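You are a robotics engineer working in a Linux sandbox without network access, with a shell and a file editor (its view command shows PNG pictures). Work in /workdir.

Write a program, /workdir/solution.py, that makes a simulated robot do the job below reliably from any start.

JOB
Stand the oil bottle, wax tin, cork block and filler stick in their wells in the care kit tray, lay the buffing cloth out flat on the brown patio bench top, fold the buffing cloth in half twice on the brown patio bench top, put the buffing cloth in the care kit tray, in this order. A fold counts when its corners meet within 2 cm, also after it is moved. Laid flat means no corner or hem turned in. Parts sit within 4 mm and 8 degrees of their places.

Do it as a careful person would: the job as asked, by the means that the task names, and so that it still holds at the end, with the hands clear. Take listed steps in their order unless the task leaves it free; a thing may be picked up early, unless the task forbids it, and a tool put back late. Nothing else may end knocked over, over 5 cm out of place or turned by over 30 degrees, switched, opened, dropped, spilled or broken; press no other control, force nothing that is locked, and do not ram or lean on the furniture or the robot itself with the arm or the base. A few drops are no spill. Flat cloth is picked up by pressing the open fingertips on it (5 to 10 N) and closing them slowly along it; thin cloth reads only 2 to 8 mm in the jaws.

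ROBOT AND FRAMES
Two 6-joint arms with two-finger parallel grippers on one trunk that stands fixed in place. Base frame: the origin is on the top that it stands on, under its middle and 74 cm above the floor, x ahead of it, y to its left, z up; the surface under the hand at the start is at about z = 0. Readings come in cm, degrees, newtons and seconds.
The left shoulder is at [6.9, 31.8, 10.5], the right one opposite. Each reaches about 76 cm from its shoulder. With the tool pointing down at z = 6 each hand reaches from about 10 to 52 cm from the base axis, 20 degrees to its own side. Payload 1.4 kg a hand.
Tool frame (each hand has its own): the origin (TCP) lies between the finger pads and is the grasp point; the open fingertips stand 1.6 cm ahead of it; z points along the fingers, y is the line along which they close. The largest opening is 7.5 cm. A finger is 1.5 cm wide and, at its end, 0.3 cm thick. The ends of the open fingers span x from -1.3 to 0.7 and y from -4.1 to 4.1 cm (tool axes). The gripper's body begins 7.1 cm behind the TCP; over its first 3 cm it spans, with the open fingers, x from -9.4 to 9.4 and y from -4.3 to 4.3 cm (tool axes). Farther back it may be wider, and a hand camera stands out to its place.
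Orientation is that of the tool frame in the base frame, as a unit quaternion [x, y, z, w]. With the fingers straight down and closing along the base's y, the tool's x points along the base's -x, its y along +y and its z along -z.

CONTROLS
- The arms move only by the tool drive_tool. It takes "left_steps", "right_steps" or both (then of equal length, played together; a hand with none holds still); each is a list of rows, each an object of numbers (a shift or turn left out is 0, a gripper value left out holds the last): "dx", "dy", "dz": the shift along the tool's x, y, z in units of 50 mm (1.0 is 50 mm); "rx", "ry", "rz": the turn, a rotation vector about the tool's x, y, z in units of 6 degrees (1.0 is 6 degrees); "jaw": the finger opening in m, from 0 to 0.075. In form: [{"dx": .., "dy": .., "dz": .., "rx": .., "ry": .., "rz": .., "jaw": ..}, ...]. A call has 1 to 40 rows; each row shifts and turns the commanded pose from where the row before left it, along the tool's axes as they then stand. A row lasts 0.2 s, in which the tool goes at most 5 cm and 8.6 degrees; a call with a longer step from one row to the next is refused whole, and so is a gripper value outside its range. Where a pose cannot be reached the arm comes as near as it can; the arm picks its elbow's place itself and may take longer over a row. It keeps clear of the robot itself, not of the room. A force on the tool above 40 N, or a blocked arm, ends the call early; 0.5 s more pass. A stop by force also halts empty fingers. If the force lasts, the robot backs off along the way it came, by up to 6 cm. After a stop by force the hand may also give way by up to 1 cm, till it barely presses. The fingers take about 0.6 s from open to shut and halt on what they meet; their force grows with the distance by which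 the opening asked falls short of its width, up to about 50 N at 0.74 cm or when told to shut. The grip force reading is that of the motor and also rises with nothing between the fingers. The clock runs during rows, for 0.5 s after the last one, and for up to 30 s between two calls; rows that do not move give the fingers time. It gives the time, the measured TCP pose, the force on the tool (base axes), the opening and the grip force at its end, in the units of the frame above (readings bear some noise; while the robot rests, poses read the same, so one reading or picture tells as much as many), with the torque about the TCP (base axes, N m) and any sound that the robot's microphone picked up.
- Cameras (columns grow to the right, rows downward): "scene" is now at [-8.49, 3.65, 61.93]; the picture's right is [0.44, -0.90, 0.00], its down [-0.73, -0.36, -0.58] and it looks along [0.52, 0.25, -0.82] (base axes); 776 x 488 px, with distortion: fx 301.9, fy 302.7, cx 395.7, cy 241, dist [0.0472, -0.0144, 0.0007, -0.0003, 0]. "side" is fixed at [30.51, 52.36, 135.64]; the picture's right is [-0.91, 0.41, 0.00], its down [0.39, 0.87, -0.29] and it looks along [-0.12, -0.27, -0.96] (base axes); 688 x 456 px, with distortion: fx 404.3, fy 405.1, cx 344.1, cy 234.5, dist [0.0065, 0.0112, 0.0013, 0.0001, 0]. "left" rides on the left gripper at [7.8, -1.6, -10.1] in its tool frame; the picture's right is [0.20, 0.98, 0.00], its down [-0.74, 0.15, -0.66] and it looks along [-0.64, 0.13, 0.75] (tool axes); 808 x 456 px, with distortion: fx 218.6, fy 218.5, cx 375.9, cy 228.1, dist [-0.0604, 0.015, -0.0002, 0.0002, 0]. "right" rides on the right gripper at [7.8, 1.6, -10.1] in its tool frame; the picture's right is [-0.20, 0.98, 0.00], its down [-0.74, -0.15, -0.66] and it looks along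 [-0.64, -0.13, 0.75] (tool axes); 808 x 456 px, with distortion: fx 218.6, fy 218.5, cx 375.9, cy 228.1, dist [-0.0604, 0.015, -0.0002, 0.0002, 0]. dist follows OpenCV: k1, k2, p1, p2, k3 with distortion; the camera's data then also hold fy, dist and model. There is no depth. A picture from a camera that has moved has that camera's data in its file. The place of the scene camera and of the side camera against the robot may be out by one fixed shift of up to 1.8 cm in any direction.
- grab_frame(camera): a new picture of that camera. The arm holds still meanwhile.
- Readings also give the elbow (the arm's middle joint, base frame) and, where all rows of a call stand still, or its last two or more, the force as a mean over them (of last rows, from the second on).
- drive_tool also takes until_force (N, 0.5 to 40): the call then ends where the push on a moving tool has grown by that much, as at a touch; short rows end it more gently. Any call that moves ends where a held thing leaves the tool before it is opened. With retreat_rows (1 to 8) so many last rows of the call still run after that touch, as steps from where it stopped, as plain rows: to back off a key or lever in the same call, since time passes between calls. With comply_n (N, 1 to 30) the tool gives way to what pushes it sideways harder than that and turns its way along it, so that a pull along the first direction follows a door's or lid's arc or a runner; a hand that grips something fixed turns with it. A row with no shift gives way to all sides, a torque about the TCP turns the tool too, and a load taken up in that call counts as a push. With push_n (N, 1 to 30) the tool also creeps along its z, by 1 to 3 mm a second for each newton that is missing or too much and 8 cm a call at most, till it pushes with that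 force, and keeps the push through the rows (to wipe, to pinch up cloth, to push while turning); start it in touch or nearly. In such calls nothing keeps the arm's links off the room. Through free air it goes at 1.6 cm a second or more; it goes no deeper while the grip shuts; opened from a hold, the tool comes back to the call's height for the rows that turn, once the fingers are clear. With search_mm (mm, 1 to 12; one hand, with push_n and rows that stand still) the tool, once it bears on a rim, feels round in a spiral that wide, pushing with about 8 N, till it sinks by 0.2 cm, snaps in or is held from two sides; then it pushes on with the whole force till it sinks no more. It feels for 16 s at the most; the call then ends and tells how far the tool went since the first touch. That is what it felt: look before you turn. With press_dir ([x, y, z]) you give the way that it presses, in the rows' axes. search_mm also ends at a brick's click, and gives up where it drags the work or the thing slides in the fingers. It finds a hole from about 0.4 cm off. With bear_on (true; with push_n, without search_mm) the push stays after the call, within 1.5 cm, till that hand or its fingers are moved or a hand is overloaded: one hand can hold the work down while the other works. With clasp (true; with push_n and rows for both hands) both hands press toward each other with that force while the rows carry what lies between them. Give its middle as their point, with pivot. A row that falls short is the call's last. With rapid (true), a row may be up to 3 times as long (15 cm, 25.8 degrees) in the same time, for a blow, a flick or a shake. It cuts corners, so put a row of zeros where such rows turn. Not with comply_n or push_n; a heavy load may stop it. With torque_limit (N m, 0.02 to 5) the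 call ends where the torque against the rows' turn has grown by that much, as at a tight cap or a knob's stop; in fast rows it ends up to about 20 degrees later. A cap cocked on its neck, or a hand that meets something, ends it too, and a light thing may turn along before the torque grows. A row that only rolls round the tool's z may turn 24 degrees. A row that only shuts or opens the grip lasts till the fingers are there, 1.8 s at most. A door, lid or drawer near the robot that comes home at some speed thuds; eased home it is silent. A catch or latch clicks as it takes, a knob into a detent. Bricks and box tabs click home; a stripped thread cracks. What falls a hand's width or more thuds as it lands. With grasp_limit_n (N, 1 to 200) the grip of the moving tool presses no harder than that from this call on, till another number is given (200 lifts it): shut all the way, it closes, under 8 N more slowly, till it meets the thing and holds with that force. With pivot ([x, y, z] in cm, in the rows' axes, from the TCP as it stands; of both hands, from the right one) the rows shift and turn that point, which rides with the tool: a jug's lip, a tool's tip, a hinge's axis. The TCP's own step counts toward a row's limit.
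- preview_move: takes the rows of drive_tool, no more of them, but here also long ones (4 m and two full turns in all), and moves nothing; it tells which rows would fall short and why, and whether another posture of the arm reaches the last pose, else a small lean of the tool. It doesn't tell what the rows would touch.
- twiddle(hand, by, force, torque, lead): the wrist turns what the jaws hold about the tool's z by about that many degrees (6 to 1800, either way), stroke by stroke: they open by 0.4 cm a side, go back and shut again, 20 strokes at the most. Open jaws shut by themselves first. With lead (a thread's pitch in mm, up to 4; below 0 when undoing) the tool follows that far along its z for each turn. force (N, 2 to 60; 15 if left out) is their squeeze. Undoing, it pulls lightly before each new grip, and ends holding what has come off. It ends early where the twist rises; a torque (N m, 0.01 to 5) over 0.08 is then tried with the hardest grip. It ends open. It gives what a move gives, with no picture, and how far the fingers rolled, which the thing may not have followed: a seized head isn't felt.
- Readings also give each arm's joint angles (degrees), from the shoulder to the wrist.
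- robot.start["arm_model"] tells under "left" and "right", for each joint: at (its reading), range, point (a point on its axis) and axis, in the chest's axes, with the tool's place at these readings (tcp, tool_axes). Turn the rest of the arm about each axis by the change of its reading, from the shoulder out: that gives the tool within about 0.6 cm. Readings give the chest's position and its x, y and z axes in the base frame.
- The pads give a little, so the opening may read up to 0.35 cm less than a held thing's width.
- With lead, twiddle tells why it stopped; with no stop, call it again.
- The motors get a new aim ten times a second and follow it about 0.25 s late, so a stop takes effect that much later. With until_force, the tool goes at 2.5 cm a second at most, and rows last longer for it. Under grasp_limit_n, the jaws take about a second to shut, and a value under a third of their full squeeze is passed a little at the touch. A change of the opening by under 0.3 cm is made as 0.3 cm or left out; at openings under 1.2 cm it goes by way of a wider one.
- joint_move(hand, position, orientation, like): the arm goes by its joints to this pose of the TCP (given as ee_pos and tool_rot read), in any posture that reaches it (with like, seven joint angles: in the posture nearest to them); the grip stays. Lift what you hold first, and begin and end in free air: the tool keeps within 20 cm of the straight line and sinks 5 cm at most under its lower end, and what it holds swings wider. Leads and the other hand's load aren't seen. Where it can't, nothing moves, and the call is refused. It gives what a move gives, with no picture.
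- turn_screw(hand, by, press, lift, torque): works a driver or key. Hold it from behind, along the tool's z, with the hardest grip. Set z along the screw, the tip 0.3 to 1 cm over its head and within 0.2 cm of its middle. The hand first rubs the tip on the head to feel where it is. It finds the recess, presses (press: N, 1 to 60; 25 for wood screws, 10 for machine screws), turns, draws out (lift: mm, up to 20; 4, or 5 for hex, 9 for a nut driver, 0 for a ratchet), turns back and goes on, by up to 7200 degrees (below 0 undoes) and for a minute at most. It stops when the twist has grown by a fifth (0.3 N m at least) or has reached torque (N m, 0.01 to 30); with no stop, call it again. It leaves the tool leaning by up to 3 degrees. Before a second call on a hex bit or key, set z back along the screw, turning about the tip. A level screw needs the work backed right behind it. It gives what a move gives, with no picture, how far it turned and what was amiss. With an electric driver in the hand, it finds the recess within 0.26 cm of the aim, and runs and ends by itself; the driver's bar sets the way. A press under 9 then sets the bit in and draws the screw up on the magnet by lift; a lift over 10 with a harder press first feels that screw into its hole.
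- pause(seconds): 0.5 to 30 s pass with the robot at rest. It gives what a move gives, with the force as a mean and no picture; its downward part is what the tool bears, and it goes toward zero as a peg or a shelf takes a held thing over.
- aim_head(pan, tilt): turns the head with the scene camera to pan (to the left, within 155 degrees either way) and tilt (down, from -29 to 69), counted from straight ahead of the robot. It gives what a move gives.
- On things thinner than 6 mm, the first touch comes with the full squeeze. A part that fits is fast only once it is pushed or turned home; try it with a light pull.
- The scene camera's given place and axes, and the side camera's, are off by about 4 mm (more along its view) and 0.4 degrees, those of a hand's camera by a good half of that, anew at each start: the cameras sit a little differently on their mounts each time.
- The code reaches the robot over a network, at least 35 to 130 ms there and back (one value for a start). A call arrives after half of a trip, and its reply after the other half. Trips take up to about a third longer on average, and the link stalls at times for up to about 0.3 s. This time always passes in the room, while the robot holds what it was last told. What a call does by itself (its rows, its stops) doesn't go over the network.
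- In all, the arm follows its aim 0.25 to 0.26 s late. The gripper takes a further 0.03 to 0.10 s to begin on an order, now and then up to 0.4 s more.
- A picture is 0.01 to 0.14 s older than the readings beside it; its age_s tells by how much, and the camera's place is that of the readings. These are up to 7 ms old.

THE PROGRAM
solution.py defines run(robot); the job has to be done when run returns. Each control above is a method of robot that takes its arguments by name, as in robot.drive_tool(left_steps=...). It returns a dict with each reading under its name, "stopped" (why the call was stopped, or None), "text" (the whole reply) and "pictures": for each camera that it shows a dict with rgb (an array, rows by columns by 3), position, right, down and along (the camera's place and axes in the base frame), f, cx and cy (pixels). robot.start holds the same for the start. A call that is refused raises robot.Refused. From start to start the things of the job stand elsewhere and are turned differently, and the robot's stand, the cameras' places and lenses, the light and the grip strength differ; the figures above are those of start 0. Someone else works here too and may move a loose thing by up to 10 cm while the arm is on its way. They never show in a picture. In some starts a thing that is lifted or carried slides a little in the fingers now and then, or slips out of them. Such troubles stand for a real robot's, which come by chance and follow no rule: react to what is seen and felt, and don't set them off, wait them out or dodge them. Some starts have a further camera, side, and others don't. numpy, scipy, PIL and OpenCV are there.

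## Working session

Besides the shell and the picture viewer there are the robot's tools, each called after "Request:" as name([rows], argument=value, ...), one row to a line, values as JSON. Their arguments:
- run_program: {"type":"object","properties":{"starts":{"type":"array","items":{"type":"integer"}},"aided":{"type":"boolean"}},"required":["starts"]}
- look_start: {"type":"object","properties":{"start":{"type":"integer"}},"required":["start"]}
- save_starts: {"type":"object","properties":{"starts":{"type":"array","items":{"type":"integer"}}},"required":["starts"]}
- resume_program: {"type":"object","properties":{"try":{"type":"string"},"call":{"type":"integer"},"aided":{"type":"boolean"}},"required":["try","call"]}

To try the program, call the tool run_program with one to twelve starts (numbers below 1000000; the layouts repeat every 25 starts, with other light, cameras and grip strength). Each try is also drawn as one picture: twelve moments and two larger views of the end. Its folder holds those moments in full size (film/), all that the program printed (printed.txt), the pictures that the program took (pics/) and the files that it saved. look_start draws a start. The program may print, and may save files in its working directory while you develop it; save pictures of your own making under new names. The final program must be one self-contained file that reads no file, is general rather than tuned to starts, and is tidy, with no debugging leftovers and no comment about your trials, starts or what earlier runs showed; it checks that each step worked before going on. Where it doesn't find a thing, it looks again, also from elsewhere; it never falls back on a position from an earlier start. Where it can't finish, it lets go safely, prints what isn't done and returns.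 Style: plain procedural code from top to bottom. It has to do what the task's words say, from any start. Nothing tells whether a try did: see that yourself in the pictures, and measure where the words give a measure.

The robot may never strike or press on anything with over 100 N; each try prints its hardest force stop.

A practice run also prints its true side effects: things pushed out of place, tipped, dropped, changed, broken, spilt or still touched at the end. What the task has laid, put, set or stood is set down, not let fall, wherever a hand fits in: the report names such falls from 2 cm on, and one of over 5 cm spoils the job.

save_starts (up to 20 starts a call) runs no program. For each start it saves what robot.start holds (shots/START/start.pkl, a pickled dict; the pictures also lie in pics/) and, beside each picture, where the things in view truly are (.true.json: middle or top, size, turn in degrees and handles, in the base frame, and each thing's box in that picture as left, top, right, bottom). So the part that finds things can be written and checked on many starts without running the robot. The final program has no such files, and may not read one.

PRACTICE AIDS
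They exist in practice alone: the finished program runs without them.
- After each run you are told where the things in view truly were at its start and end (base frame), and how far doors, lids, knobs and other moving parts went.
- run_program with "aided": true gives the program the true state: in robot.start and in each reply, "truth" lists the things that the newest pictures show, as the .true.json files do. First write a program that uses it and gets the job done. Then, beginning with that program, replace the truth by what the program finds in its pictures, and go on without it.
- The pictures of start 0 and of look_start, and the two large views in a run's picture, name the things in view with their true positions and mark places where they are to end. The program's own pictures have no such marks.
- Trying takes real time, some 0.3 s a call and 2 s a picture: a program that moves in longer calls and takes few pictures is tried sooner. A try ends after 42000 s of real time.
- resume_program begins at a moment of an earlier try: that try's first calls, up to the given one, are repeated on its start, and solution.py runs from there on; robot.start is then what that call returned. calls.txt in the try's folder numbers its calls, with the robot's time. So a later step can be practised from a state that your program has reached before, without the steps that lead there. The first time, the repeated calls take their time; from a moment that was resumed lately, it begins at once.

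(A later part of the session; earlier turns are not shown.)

View /workdir/dev/m1.png

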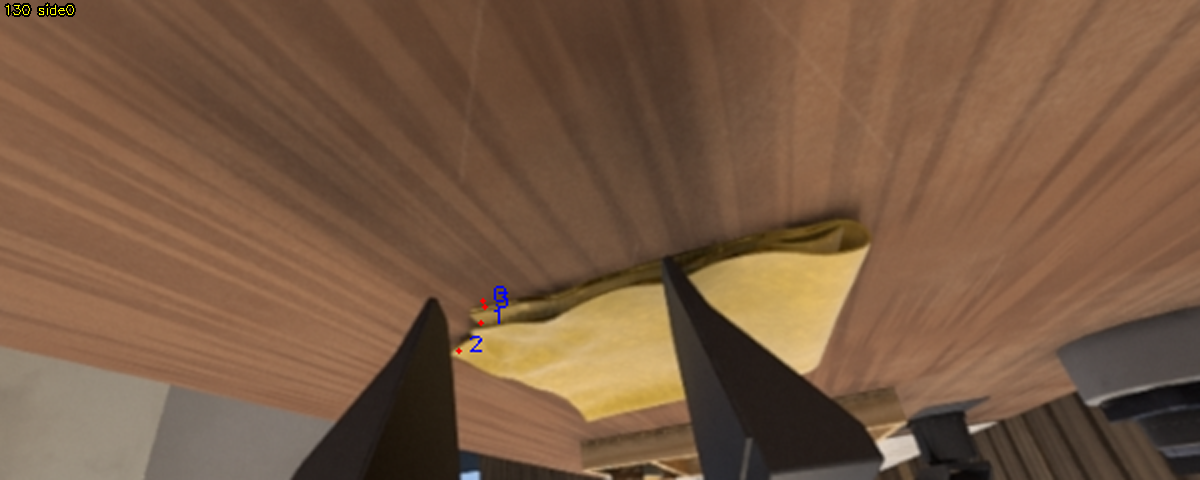

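```bash
cd /workdir; wc -l dev/src/*
```

```text
    68 dev/src/00_head.py
   247 dev/src/10_geometry.py
    83 dev/src/20_hand.py
   157 dev/src/30_tray.py
   260 dev/src/40_motion.py
   115 dev/src/50_looking.py
   172 dev/src/60_part_sight.py
    91 dev/src/62_parts.py
   223 dev/src/64_stand.py
   144 dev/src/70_cloth.py
   161 dev/src/72_pinch.py
   171 dev/src/74_flatten.py
   221 dev/src/76_fold.py
    19 dev/src/90_run.py
  2132 total
```

```bash
cd /workdir/dev/src; cat 00_head.py 10_geometry.py 20_hand.py 40_motion.py
```

```text
"""Stock the care kit tray: stand four parts in their wells, then flatten, fold and stow the cloth.

Lengths are in cm and angles in degrees, in the robot's base frame unless said otherwise.
"""
import itertools
import math
from types import SimpleNamespace

import cv2
import numpy as np
from scipy.optimize import least_squares
from scipy.spatial.transform import Rotation

HANDS = ("left", "right")
UP = np.array([0.0, 0.0, 1.0])
DOWN = np.diag([-1.0, 1.0, -1.0])

# The arms: pan, shoulder, elbow, wrist pitch, wrist side and roll.
ARM_BASE = {"left": np.array([6.0, 30.0, 10.5]), "right": np.array([6.0, -30.0, 10.5])}
SHOULDER_OUT, UPPER_ARM, WRIST_LINK = 2.0, 26.4, 7.4
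FOREARM = np.array([24.5, 0.0, 6.0])
TOOL_OFFSET = np.array([4.4, 0.0, 16.63])
FINGERTIP = np.array([0.1, 0.0, 1.6])
JOINT_LOW = np.array([-148.0, -88.0, -68.0, -178.0, -88.0, -118.0])
JOINT_HIGH = np.array([148.0, 118.0, 57.0, -2.0, 88.0, 118.0])
FRICTION_LAG = np.array([0.37, 1.12, 0.86, 0.78, 0.7, 0.74])
STIFFNESS = np.array([80.0, 80.0, 80.0, 10.0, 10.0, 10.0])
# How far out an arm may be: its joints' zeros, its base's place, and its camera's place and aim.
ERROR_SPREAD = np.array([1.5, 1.5, 2.0, 2.5, 2.5, 4.0] + [2.0] * 3 + [0.15] * 3 + [0.3] * 3)
# Tool poses from which a hand's camera sees the tray: offset from the tray, pitch, side tilt and roll.
CALIBRATION_VIEWS = {
    "left": (((0, 4, 20), 22, 0, 0), ((12, -4, 19), 27, 0, 0), ((8, 8, 19), 22, 0, -40),
             ((-2, -12, 20), 25, 0, 50), ((-6, 0, 18), 15, 20, 0)),
    "right": (((0, -14, 22), 35, 0, 0), ((-10, -14, 20), 22, 0, 0), ((-12, -8, 22), 30, 0, -40),
              ((6, -20, 20), 27, 0, 50), ((6, -24, 24), 35, 30, 40)),
}

# The tray, in its own frame: the origin is under its middle, x points to the rack with the wells.
TRAY_HALF, TRAY_HEIGHT, TRAY_FLOOR, RACK_TOP = (16.5, 12.8), 3.6, 0.6, 2.3
BAY_CENTRE, BAY_HALF = np.array([-3.93, 0.0]), (11.94, 12.17)
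RACK_CENTRE, RACK_HALF = np.array([12.2, 0.0]), (3.67, 12.17)
TRAY_WALLS = (((-16.19, 0), (0.31, 12.8)), ((8.27, 0), (0.26, 12.8)), ((16.19, 0), (0.31, 12.8)),
              ((0, -12.49), (16.5, 0.31)), ((0, 12.49), (16.5, 0.31)))

# Colours against the bench's, as logarithms (brightness when lit from above, red over green, green over blue),
# and how loosely they hold: steel mirrors what is round it.
AMBER, BROWN, BLACK = (-0.1, 0.2, 0.3, 1), (-0.1, 0.02, 0.13, 1), (-0.35, -0.25, -0.25, 1)
STEEL, YELLOW, CORK = (0.15, -0.22, -0.12, 2.2), (0.31, -0.07, 0.7, 1), (0.25, -0.03, 0.11, 1)
GREY, GREEN, ORANGE = (0.5, -0.19, -0.17, 1), (0.1, -0.3, -0.16, 1), (0.24, 0.02, 0.16, 1)
SHADE = np.array([-0.75, 0.07, 0.06])
# The parts in the order of the job. A size is a radius or two half sides; grip is how far above the foot
# the fingers end; sure is the score from which a sighting counts.
# A profile runs from the foot to the top's middle: share of the size, height, colour from there on.
PARTS = (
    SimpleNamespace(name="oil bottle", size=(1.95,), height=10.4, grip=4.0, sure=0.95, well=(2.08,), seat=np.array([12.28, -8.85]),
                    profile=((1, 0, BROWN), (1, 7.25, AMBER), (0.59, 8.55, BLACK), (0.59, 10.4, BLACK), (0, 10.4, None))),
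    SimpleNamespace(name="wax tin", size=(2.7,), height=3.8, grip=2.05, sure=1.0, well=(2.83,), seat=np.array([12.28, -2.23]),
                    profile=((1, 0, STEEL), (1, 3.8, None), (0.91, 3.8, YELLOW), (0, 3.8, None))),
    SimpleNamespace(name="cork block", size=(2.8, 1.8), height=3.8, grip=2.05, sure=1.25, well=(2.95, 1.95), seat=np.array([12.28, 5.02]),
                    profile=((1, 0, CORK), (1, 3.8, CORK), (0, 3.8, None))),
    SimpleNamespace(name="filler stick", size=(0.9,), height=6.8, grip=4.3, sure=1.05, well=(1.03,), seat=np.array([12.28, 9.84]),
                    profile=((1, 0, GREY), (1, 2.0, GREEN), (1, 4.35, ORANGE), (1, 6.8, ORANGE), (0, 6.8, None))),
)
GRIP_FORCE, GRIP_SLACK, RELEASE_SLACK = 40.0, 2.4, 1.0
CLOTH_SIDE, FOLDED_SIDE, PINCH_OPENING, RIDGE_OPENING, WIDE_OPENING = 35.0, 16.8, 4.0, 4.4, 7.4
# How hanging cloth is brought down, in shares of the way and of the height: onto the bench, or over its edge.
SWOOP = (0, 0.11, 0.4, 0.69, 0.89, 0.99, 1), (1, 0.91, 0.74, 0.54, 0.3, 0.1, 0)
DRAG = (0, 0, 0.14, 0.55, 0.84, 1), (1, 0.33, 0.32, 0.26, 0.08, 0)
# --------------------------------------------------------------------------- geometry


def rot(vector):
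    """Rotation matrix of a rotation vector in degrees."""
    return cv2.Rodrigues(np.radians(np.asarray(vector, float)))[0]


def rotvec(matrix):
    """Rotation vector, in degrees, of a rotation matrix."""
    return np.degrees(cv2.Rodrigues(np.ascontiguousarray(matrix, float))[0].ravel())


def rot_x(angle):
    c, s = math.cos(math.radians(angle)), math.sin(math.radians(angle))
    return np.array([[1, 0, 0], [0, c, -s], [0, s, c]])


def rot_y(angle):
    c, s = math.cos(math.radians(angle)), math.sin(math.radians(angle))
    return np.array([[c, 0, s], [0, 1, 0], [-s, 0, c]])


def rot_z(angle):
    c, s = math.cos(math.radians(angle)), math.sin(math.radians(angle))
    return np.array([[c, -s, 0], [s, c, 0], [0, 0, 1]])


def attitude(yaw, pitch=0.0):
    """Tool axes with level jaws, the fingers tipped from straight down towards the heading yaw."""
    return rot_z(yaw) @ rot_y(-pitch) @ DOWN


def norm(vector):
    return float(np.linalg.norm(vector))


def unit(vector):
    return np.asarray(vector, float) / max(norm(vector), 1e-9)


def heading(vector):
    return math.degrees(math.atan2(vector[1], vector[0]))


def direction(angle):
    return np.array([math.cos(math.radians(angle)), math.sin(math.radians(angle))])


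def wrap(angle, period=360.0):
    return (angle + period / 2) % period - period / 2


def at_height(point, z):
    return np.array([point[0], point[1], z], float)


def compose(a, b):
    """Poses are pairs of position and axes; this is pose b, given in frame a, in a's parent frame."""
    return a[0] + a[1] @ b[0], a[1] @ b[1]


def invert(pose):
    return -pose[1].T @ pose[0], pose[1].T


def nudge(pose, change):
    """The pose shifted by change[:3] and turned by change[3:], both in the parent's axes."""
    return pose[0] + change[:3], rot(change[3:6]) @ pose[1]


def blend(a, b, share):
    return a[0] + (b[0] - a[0]) * share, a[1] @ rot(rotvec(a[1].T @ b[1]) * share)


def place_points(pose, points):
    return np.asarray(points) @ pose[1].T + pose[0]


def grid_points(xs, ys, cell, z=0.0):
    """A level grid of points; x grows with the rows and y with the columns."""
    x, y = np.mgrid[xs[0]:xs[1] + cell / 2:cell, ys[0]:ys[1] + cell / 2:cell]
    return np.stack([x, y, np.full(x.shape, float(z))], -1)


# --------------------------------------------------------------------------- arm model


def tip_pose(point, axes):
    """The tool's pose with the fingertips at a point."""
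    return np.asarray(point, float) - axes @ FINGERTIP, axes


def tip_of(pose):
    return pose[0] + pose[1] @ FINGERTIP


def chain(hand, q):
    """Elbow, wrist and tool pose for the joint angles (all zero: upper arm upright, tool down)."""
    axes = rot_z(q[0])
    point = ARM_BASE[hand] + axes[:, 0] * SHOULDER_OUT
    axes = axes @ rot_y(q[1])
    elbow = point + axes[:, 2] * UPPER_ARM
    axes = axes @ rot_y(q[2])
    wrist = elbow + axes @ FOREARM
    axes = axes @ rot_y(q[3])
    point = wrist - axes[:, 2] * WRIST_LINK
    axes = axes @ rot_x(q[4]) @ rot_z(q[5]) @ DOWN
    return elbow, wrist, (point + axes @ TOOL_OFFSET, axes)


def forward(hand, q):
    return chain(hand, q)[2]


def inverse(hand, pose):
    """Joint angles for a tool pose, or None beyond the arm's length."""
    point = pose[0] - pose[1] @ TOOL_OFFSET - ARM_BASE[hand]
    pan = heading(point)
    m = rot_z(-pan) @ pose[1] @ DOWN
    pitch = math.atan2(m[0, 2], m[2, 2])
    out = math.hypot(point[0], point[1]) - SHOULDER_OUT + WRIST_LINK * math.sin(pitch)
    up = point[2] + WRIST_LINK * math.cos(pitch)
    fore = math.hypot(FOREARM[0], FOREARM[2])
    cosine = (out ** 2 + up ** 2 - UPPER_ARM ** 2 - fore ** 2) / (2 * UPPER_ARM * fore)
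    if abs(cosine) > 1:
        return None
    bend = math.acos(cosine)
    shoulder = math.atan2(out, up) - math.atan2(fore * math.sin(bend), UPPER_ARM + fore * cosine)
    elbow = bend - math.atan2(FOREARM[0], FOREARM[2])
    side, roll = -math.asin(max(-1.0, min(1.0, m[1, 2]))), math.atan2(m[1, 0], m[1, 1])
    return np.r_[pan, np.degrees([shoulder, elbow, pitch - shoulder - elbow, side, roll])]


def true_pose(job, hand, q, errors=None):
    """Where the tool really is at these joint readings, by the calibration."""
    errors = job.errors[hand] if errors is None else errors
    position, axes = forward(hand, q + errors[:6])
    return position + errors[6:9], axes


def camera_pose(job, hand, q, errors=None):
    errors = job.errors[hand] if errors is None else errors
    return compose(true_pose(job, hand, q, errors), nudge(job.mount[hand], errors[9:15]))


def joint_low(height):
    """The joints' lower limits for a tool at this height; high up, the arm mustn't be quite stretched."""
    return JOINT_LOW + (0, 0, np.clip((height - 14) / 2.5, 0, 12), 0, 0, 0)


def joints_for(job, hand, pose, margin=2.5):
    """The joint readings at which the tool really has this pose, or None if it can't get there."""
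    q = inverse(hand, (pose[0] - job.errors[hand][6:9], pose[1]))
    if q is None:
        return None
    q = q - job.errors[hand][:6]
    return q if np.all(q > joint_low(pose[0][2]) + margin) and np.all(q < JOINT_HIGH - margin) else None


# --------------------------------------------------------------------------- cameras


def given_pose(picture):
    u, _, v = np.linalg.svd(np.array([picture["right"], picture["down"], picture["along"]]).T)
    return np.array(picture["position"], float), u @ v


def make_view(picture):
    """A picture with its lens and its camera's pose."""
    return SimpleNamespace(
        rgb=np.ascontiguousarray(picture["rgb"]), pose=given_pose(picture), given=given_pose(picture),
        focal=np.array([picture["f"], picture.get("fy", picture["f"])]),
        centre=np.array([picture["cx"], picture["cy"]]),
        dist=np.array(picture.get("dist", np.zeros(5)), float), hidden=np.zeros(picture["rgb"].shape[:2], bool))


def project(view, points, pose=None):
    """Pixel positions of points; those behind the camera land far outside the picture."""
    position, axes = pose or view.pose
    local = (np.asarray(points, float) - position) @ axes
    depth = np.maximum(local[..., 2], 1e-3)
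    x, y = local[..., 0] / depth, local[..., 1] / depth
    k1, k2, p1, p2, k3 = view.dist
    r2 = np.minimum(x * x + y * y, 4 if k2 < 0 else 9)
    gain = 1 + r2 * (k1 + r2 * (k2 + r2 * k3))
    u = x * gain + 2 * p1 * x * y + p2 * (r2 + 2 * x * x)
    v = y * gain + 2 * p2 * x * y + p1 * (r2 + 2 * y * y)
    return np.stack([u, v], -1) * view.focal + view.centre


def rays(view, pixels):
    pixels = np.asarray(pixels, float)
    matrix = np.array([[view.focal[0], 0, view.centre[0]], [0, view.focal[1], view.centre[1]], [0, 0, 1]])
    flat = cv2.undistortPointsIter(pixels.reshape(-1, 1, 2), matrix, view.dist, None, None, (3, 30, 1e-5))
    return np.concatenate([flat.reshape(pixels.shape), np.ones(pixels.shape[:-1] + (1,))], -1) @ view.pose[1].T


def on_plane(view, pixels, z):
    """The points at height z that the pixels show."""
    ray = rays(view, pixels)
    return view.pose[0] + ray * ((z - view.pose[0][2]) / np.minimum(ray[..., 2], -1e-3))[..., None]


def sample(image, pixels, outside=0.0):
    """Interpolated values of a float image at an array of pixel positions."""
    pixels = np.asarray(pixels, np.float32)
    count = pixels.size // 2
    flat = np.zeros((count // 1024 + 1, 1024, 2), np.float32)
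    flat.reshape(-1, 2)[:count] = np.clip(pixels.reshape(-1, 2), -1e4, 1e4)
    values = cv2.remap(image, flat, None, cv2.INTER_LINEAR, borderValue=(outside,) * 3)
    return values.reshape(-1, *image.shape[2:])[:count].reshape(pixels.shape[:-1] + image.shape[2:])


def visible(view, pixels):
    """Which pixels lie in the picture and aren't behind the robot's own hand."""
    return sample(view.hidden.astype(np.float32), pixels, 1.0) < 0.01


def smooth(view, sigma):
    return cv2.GaussianBlur(view.rgb.astype(np.float32), (0, 0), sigma)


def find_edges(view, image, points, tangents, normals, signs, reach):
    """Search across each model edge for the step in the image that it should make.

    The image rises along the normal where the sign is 1 and falls where it is -1; with several
    channels, the strongest step of any kind counts. Gives the indices of the edges that were found,
    their pixels and the unit normals in the picture.
    """
    pixels = project(view, points)
    along = project(view, points + 0.02 * tangents) - pixels
    across = np.c_[-along[:, 1], along[:, 0]] / (np.linalg.norm(along, axis=1)[:, None] + 1e-12)
    across *= np.sign(((project(view, points + 0.02 * normals) - pixels) * across).sum(1))[:, None]
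    usable = np.flatnonzero((signs != 0) & visible(view, pixels + 3 * across) & visible(view, pixels - 3 * across))
    offsets = np.arange(-reach - 0.5, reach + 0.51, 0.25)
    profile = sample(image, pixels[usable, None] + offsets[:, None] * across[usable, None])
    slope = profile[:, 4:] - profile[:, :-4]
    slope = np.linalg.norm(slope, axis=2) if slope.ndim == 3 else slope * signs[usable, None]
    offsets = offsets[2:-2]
    best = np.argmax(slope * np.exp(-0.5 * (offsets / reach) ** 2), axis=1)
    inner, row = np.clip(best, 1, len(offsets) - 2), np.arange(len(usable))
    before, peak, after = slope[row, inner - 1], slope[row, inner], slope[row, inner + 1]
    shift = offsets[inner] + 0.25 * np.clip((before - after) / (2 * (before - 2 * peak + after) - 1e-6), -1, 1)
    good = (best == inner) & (peak > 2)
    found = usable[good]
    return found, pixels[found] + shift[good, None] * across[found], across[found]
# --------------------------------------------------------------------------- the hand's shape


def box_corners(xs, ys, zs):
    return np.array([(x, y, z) for x in xs for y in ys for z in zs], float)


def finger_corners(side, opening):
    """The corners of a finger in the tool's frame: four at its tip, then four at its root."""
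    inner = side * opening / 2
    return np.r_[box_corners((-1.2, 0.6), (inner, inner + side * 0.35), (1.6,)),
                 box_corners((-6.2, 1.8), (inner, inner + side * 2.1), (-6.6,))]


def hide_hand(view, mount, opening):
    """Mark the pixels that show the camera's own gripper."""
    body = box_corners((-9.4, 1.2), (-6.0, 6.0), (-7.1, -9.0))
    mask = np.zeros(view.hidden.shape, np.uint8)
    for corners in (finger_corners(1, opening), finger_corners(-1, opening), body):
        cv2.fillConvexPoly(mask, cv2.convexHull(project(view, corners, mount).astype(np.int32)), 1)
    view.hidden = cv2.dilate(mask, np.ones((17, 17))) > 0
    view.hidden[int(project(view, body, mount)[:, 1].min()) + 40:] = True
< truncated lines 338-361 >
..., 0), axis=-1) + np.minimum(beyond.max(-1), 0)


def obstacles(job):
    """The camera's pole, the arms' feet, the tray's walls and the parts as far as they are known, these with a berth."""
    things = [SimpleNamespace(pose=(at_height(centre, 0), np.eye(3)), size=(radius,), height=height) for centre, radius, height in (
        ((0, 0), 2.5, 70.0), ((0, 0), 5.0, 14.0), (ARM_BASE["left"], 7.4, 17.0), (ARM_BASE["right"], 7.4, 17.0))]
    things += [SimpleNamespace(pose=compose(job.tray, (at_height(centre, 0), np.eye(3))), size=half, height=TRAY_HEIGHT)
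               for centre, half in TRAY_WALLS if job.tray]
    return things + [SimpleNamespace(pose=job.places[part.name], size=np.add(part.size, 0.4), height=part.height + 0.5)
                     for part in PARTS if part.name in job.places]


def wrist_motor(q, pose):
    """The middle of the motor that stands out from the wrist."""
    return place_points(pose, -TOOL_OFFSET) + rot_z(q[0]) @ rot_y(sum(q[1:4])) @ (5.6, 0, -0.9)


def clearance(job, hand, poses, opening):
    """The least distance between the hand and the things around, for each of these poses."""
    points = hand_points(job, hand, opening)
    may_touch = (points[:, 2] > -3) & (np.arange(len(points)) >= len(job.load[hand]))
    points = np.array([place_points(pose, points) for pose in poses])
    joints = [inverse(hand, pose) for pose in poses]
    motors = np.array([pose[0] + 30 * UP if q is None else wrist_motor(q, pose) for q, pose in zip(joints, poses)])
    return np.min([points[:, ~may_touch, 2].min(1)] + [np.minimum(distance_to(thing, points).min(1), distance_to(thing, motors) - 3.4)
                                                       for thing in obstacles(job)], axis=0)


def arm_gap(job, q):
    """The room between the two arms at these joint angles, each taken as a string of balls."""
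    radii, clouds = np.r_[[5.0] * 7, 7.0, 6.5, 5.5, [4.5] * 3, 3.7, 4.2, 4.2, 4.0, 3.7, 2.6, 2.2], []
    for hand in HANDS:
        elbow, wrist, pose = chain(hand, q[hand])
        gripper = [(-4.4, 0, -16.6), (-4.4, 0, -12.1), (-4.4, 0, -8.1), (-2, 0, -4.1), (0, 0, 0), job.mount[hand][0]]
        clouds.append(np.r_[np.linspace(ARM_BASE[hand] + SHOULDER_OUT * rot_z(q[hand][0])[:, 0], elbow, 7),
                            np.linspace(elbow, wrist, 7)[1:], [wrist_motor(q[hand], pose)], place_points(pose, gripper)])
    return (np.linalg.norm(clouds[0][:, None] - clouds[1], axis=-1) - radii[:, None] - radii).min()
# --------------------------------------------------------------------------- moving


class Trouble(Exception):
    """A step didn't go as planned; its text says how."""


def read_pose(reading, hand):
    return np.array(reading[hand + "_ee_pos"], float), Rotation.from_quat(reading[hand + "_tool_rot"]).as_matrix()


def note(job, reading):
    """Keep the readings of a reply."""
    job.reading = reading
    for hand, side in zip(HANDS, (-1, 1)):
        j = reading[hand + "_joint angles"]
        job.q[hand] = np.array([side * j[0], j[1], j[3] - 90, j[4] - 90, -side * (j[5] - 90), -side * j[6]])


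def tool(job, hand):
    return true_pose(job, hand, job.q[hand])


def width(job, hand):
    return job.reading[hand + "_width"]


def reachable(job, hand, pose):
    return joints_for(job, hand, pose) is not None


def row_between(a, b):
    shift, turn = a[1].T @ (b[0] - a[0]) / 5, rotvec(a[1].T @ b[1]) / 6
    return dict(zip(("dx", "dy", "dz", "rx", "ry", "rz"), np.r_[shift, turn].tolist()))


def steps_between(a, b, step, turn):
    return max(norm(b[0] - a[0]) / step, norm(rotvec(a[1].T @ b[1])) / turn)


def drive(job, rows, **options):
    """Play rows; a call that is stopped or falls short leaves the arms commanded to where they are."""
    try:
        note(job, job.robot.drive_tool(**{hand + "_steps": steps for hand, steps in rows.items()}, **options))
    except job.robot.Refused as refusal:
        raise Trouble(refusal)
    problem = job.reading["stopped"] or next((line for line in job.reading["text"].splitlines() if "out of reach" in line), None)
    if problem:
        job.command.update({hand: read_pose(job.reading, hand) for hand in (HANDS if job.reading["stopped"] else rows)})
        raise Trouble(problem)


def send(job, commands, jaws=None, **options):
    """Play equally long lists of commanded poses, splitting the steps that are too long for a row.

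    jaws gives a hand's opening, or a list of openings for its steps.
    """
    rows = {hand: [] for hand in commands}
    openings = {hand: np.atleast_1d(opening) for hand, opening in (jaws or {}).items()}
    for k, poses in enumerate(zip(*commands.values())):
        pieces = 1 + int(max(steps_between(job.command[hand], pose, 4.8, 8.3) for hand, pose in zip(commands, poses)))
        for hand, pose in zip(commands, poses):
            between = [blend(job.command[hand], pose, piece / pieces) for piece in range(pieces + 1)]
            rows[hand] += [row_between(a, b) for a, b in zip(between, between[1:])]
            job.command[hand] = pose
            if k < len(openings.get(hand, ())):
                rows[hand][-pieces]["jaw"] = min(float(openings[hand][k]), 7.5) / 100
    for first in range(0, len(next(iter(rows.values()))), 40):
        drive(job, {hand: rows[hand][first:first + 40] for hand in rows}, **options)


def give(hand, q, force):
    """How far the soft joints give way when the fingertips bear down with a force."""
    tips = [tip_of(forward(hand, q + 0.1 * step))[2] for step in np.r_[np.zeros((1, 6)), np.eye(6)]]
    return np.degrees(force * np.degrees((np.array(tips[1:]) - tips[0]) / 0.1) / 100 / STIFFNESS)


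def keeps_apart(job, paths, apart=1.2):
    """Whether the arms stay that far apart along these paths, or at least come no nearer than they are."""
    least = min(apart, arm_gap(job, job.q) - 0.3)
    return all(arm_gap(job, {**job.q, **dict(zip(paths, step))}) > least for step in zip(*paths.values()))


def follow(job, paths, jaws=None, forces=None, apart=1.2, **options):
    """Take the joints through equally long paths, each command leading by the joint's friction.

    forces tells for each hand and step how hard the fingertips are to bear down.
    """
    if not keeps_apart(job, paths, apart):
        raise Trouble("the arms would meet")
    commands = {}
    for hand, path in paths.items():
        previous, commanded = job.q[hand], inverse(hand, job.command[hand])
        lead = 0 if commanded is None else np.clip(commanded - previous, -FRICTION_LAG, FRICTION_LAG)
        commands[hand] = []
        for k, q in enumerate(path):
            aim = q - give(hand, q, forces[hand][k]) if forces else q
            moves = np.abs(aim - previous) > 0.04
            lead, previous = np.where(moves, np.sign(aim - previous) * FRICTION_LAG, lead), np.where(moves, aim, previous)
            commands[hand].append(forward(hand, aim + lead))
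    send(job, commands, jaws, **options)


def learn_drift(job, hand, q, share=0.25):
    """After a free move to these joint angles, correct what the arm is believed to be commanded to."""
    wanted, reached = forward(hand, q), forward(hand, job.q[hand])
    miss = np.r_[reached[0] - wanted[0], rotvec(reached[1] @ wanted[1].T)]
    job.command[hand] = nudge(job.command[hand], miss * max(share, 0.8 * (norm(miss[:3]) > 0.6)))
    return norm(miss[:3])


def eased(length):
    """Shares of a way of so many full steps, with shorter steps at both ends."""
    speeds = np.r_[0.35, 0.7, np.ones(max(0, math.ceil(length - 1.8))), 0.6, 0.3] if length > 1 else np.ones(2)
    return np.cumsum(speeds) / speeds.sum()


def must_reach(job, hand, pose):
    q = joints_for(job, hand, pose, -8)
    if q is None:
        raise Trouble(f"the {hand} hand can't reach {pose[0].round(1)}")
    return np.clip(q, JOINT_LOW, JOINT_HIGH)


def glide(job, routes, step=2.5, jaws=None):
    """Move the hands in straight lines through their routes' poses, in step with each other."""
    routes = {hand: [tool(job, hand), *route] for hand, route in routes.items()}
    legs = np.max([[steps_between(a, b, step, 6) + 1e-6 for a, b in zip(route, route[1:])] for route in routes.values()], axis=0)
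    marks = np.interp(eased(legs.sum()) * legs.sum(), np.r_[0, np.cumsum(legs)], np.arange(len(legs) + 1))
    places = [(min(int(mark), len(legs) - 1), mark) for mark in marks]
    follow(job, {hand: [must_reach(job, hand, blend(route[leg], route[leg + 1], mark - leg)) for leg, mark in places]
                 for hand, route in routes.items()}, jaws)


def joint_paths(job, routes, step=3.5):
    """Paths that turn each joint evenly from one pose of a route to the next, in step with each other."""
    stops = {hand: np.array([job.q[hand], *(must_reach(job, hand, pose) for pose in route)]) for hand, route in routes.items()}
    legs = 1e-6
    for hand, qs in stops.items():
        poses = [[forward(hand, q) for q in np.linspace(a, b, 5)] for a, b in zip(qs, qs[1:])]
        legs = np.maximum(legs, [4 * max(steps_between(a, b, step, 7) for a, b in zip(leg, leg[1:])) for leg in poses])
    marks = eased(legs.sum()) * legs.sum()
    return {hand: np.array([np.interp(marks, np.r_[0, np.cumsum(legs)], joint) for joint in qs.T]).T
            for hand, qs in stops.items()}


def raised(job, hand, pose, height):
    """The pose lifted straight up till the fingertips are at least at that height."""
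    tip = tip_of(pose)
    return pose if tip[2] >= height else nearest_pose(job, hand, at_height(tip, height), pose[1], joints_for(job, hand, pose))


def spare_room(job, hand, path, opening):
    """By how much a path clears everything beyond the berth that is wanted; that is less near its two ends."""
    poses = [true_pose(job, hand, q) for q in (job.q[hand], *path)]
    tips, room = np.array([tip_of(pose) for pose in poses]), clearance(job, hand, poses, opening)
    spare = []
    for values, wanted in ((room, 2.5), (tips[:, 2], 6.0)):
        allowed = [values[end] - 0.3 + 0.4 * np.linalg.norm(tips[:, :2] - tips[end, :2], axis=1) for end in (0, -1)]
        spare.append((values - np.minimum(wanted, np.min(allowed, axis=0))).min())
    return min(spare)


def travel(job, goals, jaws=None):
    """Take the hands to their goals through free air, going as high as it takes to clear everything."""
    options = []
    for height in (0, 8, 10.5, 13, 16, 20, 25, 30):
        paths = joint_paths(job, {hand: [raised(job, hand, pose, height * share) for pose, share in (
            (tool(job, hand), 0.5), (tool(job, hand), 1), (goal, 1), (goal, 0.5), (goal, 0))] for hand, goal in goals.items()})
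        options.append((min(spare_room(job, hand, path, max(width(job, hand), (jaws or {}).get(hand, 0)))
                            for hand, path in paths.items()), paths))
        if options[-1][0] >= 0:
            break
    spare, paths = max(options, key=lambda option: option[0])
    if spare < -1.2:
        raise Trouble("there is no free way for the hand")
    if len(goals) == 2 and not keeps_apart(job, paths):
        for hand in HANDS if keeps_apart(job, {"left": paths["left"]}) else HANDS[::-1]:
            travel(job, {hand: goals[hand]}, jaws and {hand: jaws[hand]})
        return
    follow(job, paths, jaws)
    if max(learn_drift(job, hand, path[-1]) for hand, path in paths.items()) > 3.5:
        raise Trouble("a hand didn't get to its place")


def carry(job, routes, axes=None, step=2.5):
    """Move the fingertips in straight lines through points, the tools keeping as near as they can to these axes."""
    poses = {hand: [] for hand in routes}
    for hand, route in routes.items():
        start, q = tool(job, hand), job.q[hand]
        points = np.array([tip_of(start), *route], float)
        for along in np.arange(1, 3 * len(route) + 1) / 3:
            tip = np.array([np.interp(along, np.arange(len(points)), values) for values in points.T])
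            wanted = blend(start, (start[0], axes[hand]), min(1.0, along / min(2, len(route))))[1] if axes else start[1]
            poses[hand].append(nearest_pose(job, hand, tip, wanted, q))
            q = must_reach(job, hand, poses[hand][-1])
    follow(job, joint_paths(job, poses, step))


def come_to(job, goals, step=1.5):
    """Go straight to poses nearby, let the arms settle and learn how far they fall short."""
    glide(job, {hand: [pose] for hand, pose in goals.items()}, step)
    note(job, job.robot.pause(seconds=0.5))
    for hand, pose in goals.items():
        learn_drift(job, hand, must_reach(job, hand, pose), 0.5)


def set_jaws(job, openings, **options):
    """Open or shut the fingers of still hands through these lists of openings."""
    drive(job, {hand: [{"jaw": min(opening, 7.5) / 100} for opening in steps] for hand, steps in openings.items()}, **options)


def bearing(hand, point):
    return heading(point[:2] - ARM_BASE[hand][:2])


def within_reach(job, hand, pose, margin=4.0):
    """The pose, with the tool tipped outward by as little as it takes for the arm to get there."""
    axis = -rot_z(bearing(hand, pose[0]))[:, 1]
    for tip in np.arange(0, 100, 1.5):
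        tipped = pose[0], rot(axis * tip) @ pose[1]
        if joints_for(job, hand, tipped, margin) is not None:
            return tipped
    raise Trouble(f"the {hand} hand can't reach {pose[0].round(1)}")


def nearest_pose(job, hand, tip, axes, q=None):
    """The pose with the fingertips at a point whose axes come as near to these as the arm allows."""
    if joints_for(job, hand, tip_pose(tip, axes), 7) is not None:
        return tip_pose(tip, axes)
    low, high = joint_low(tip[2] + 1.6) + 7, JOINT_HIGH - 7
    q = np.array([bearing(hand, tip), 20, -10, -60, 0, 0]) if q is None else np.clip(q, low + 0.1, high - 0.1)

    def misfit(q):
        pose = true_pose(job, hand, q)
        out = (pose[0] - pose[1] @ TOOL_OFFSET - ARM_BASE[hand])[:2] @ direction(q[0])
        return np.r_[(tip_of(pose) - tip) * 60, rotvec(pose[1] @ axes.T), 30 * max(0, 5 - out)]

    pose = true_pose(job, hand, least_squares(misfit, q, bounds=(low, high), max_nfev=40, ftol=1e-4).x)
    if norm(tip_of(pose) - tip) > 0.5:
        raise Trouble(f"the {hand} hand can't reach {np.round(tip, 1)}")
    return pose


def easy_pose(job, hand, point, roll=0.0, pitch=0.0):
    """The tool at a point, tipped outward by that pitch or as much more as it takes to get there."""
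    point = np.asarray(point, float)
    return within_reach(job, hand, (point, rot_z(bearing(hand, point)) @ rot_y(-pitch) @ rot_z(roll) @ DOWN))


def rest_pose(job, hand, angle=None):
    """Raised and turned outward, clear of the work and of the scene camera's view of it."""
    angle = (55 if hand == "left" else -70) if angle is None else angle
    return easy_pose(job, hand, at_height(ARM_BASE[hand][:2] + 30 * direction(angle), 24), pitch=30)


def park(job, hands=HANDS):
    away = {hand: rest_pose(job, hand) for hand in hands if norm(rest_pose(job, hand)[0] - tool(job, hand)[0]) > 3}
    if away:
        travel(job, away)
```

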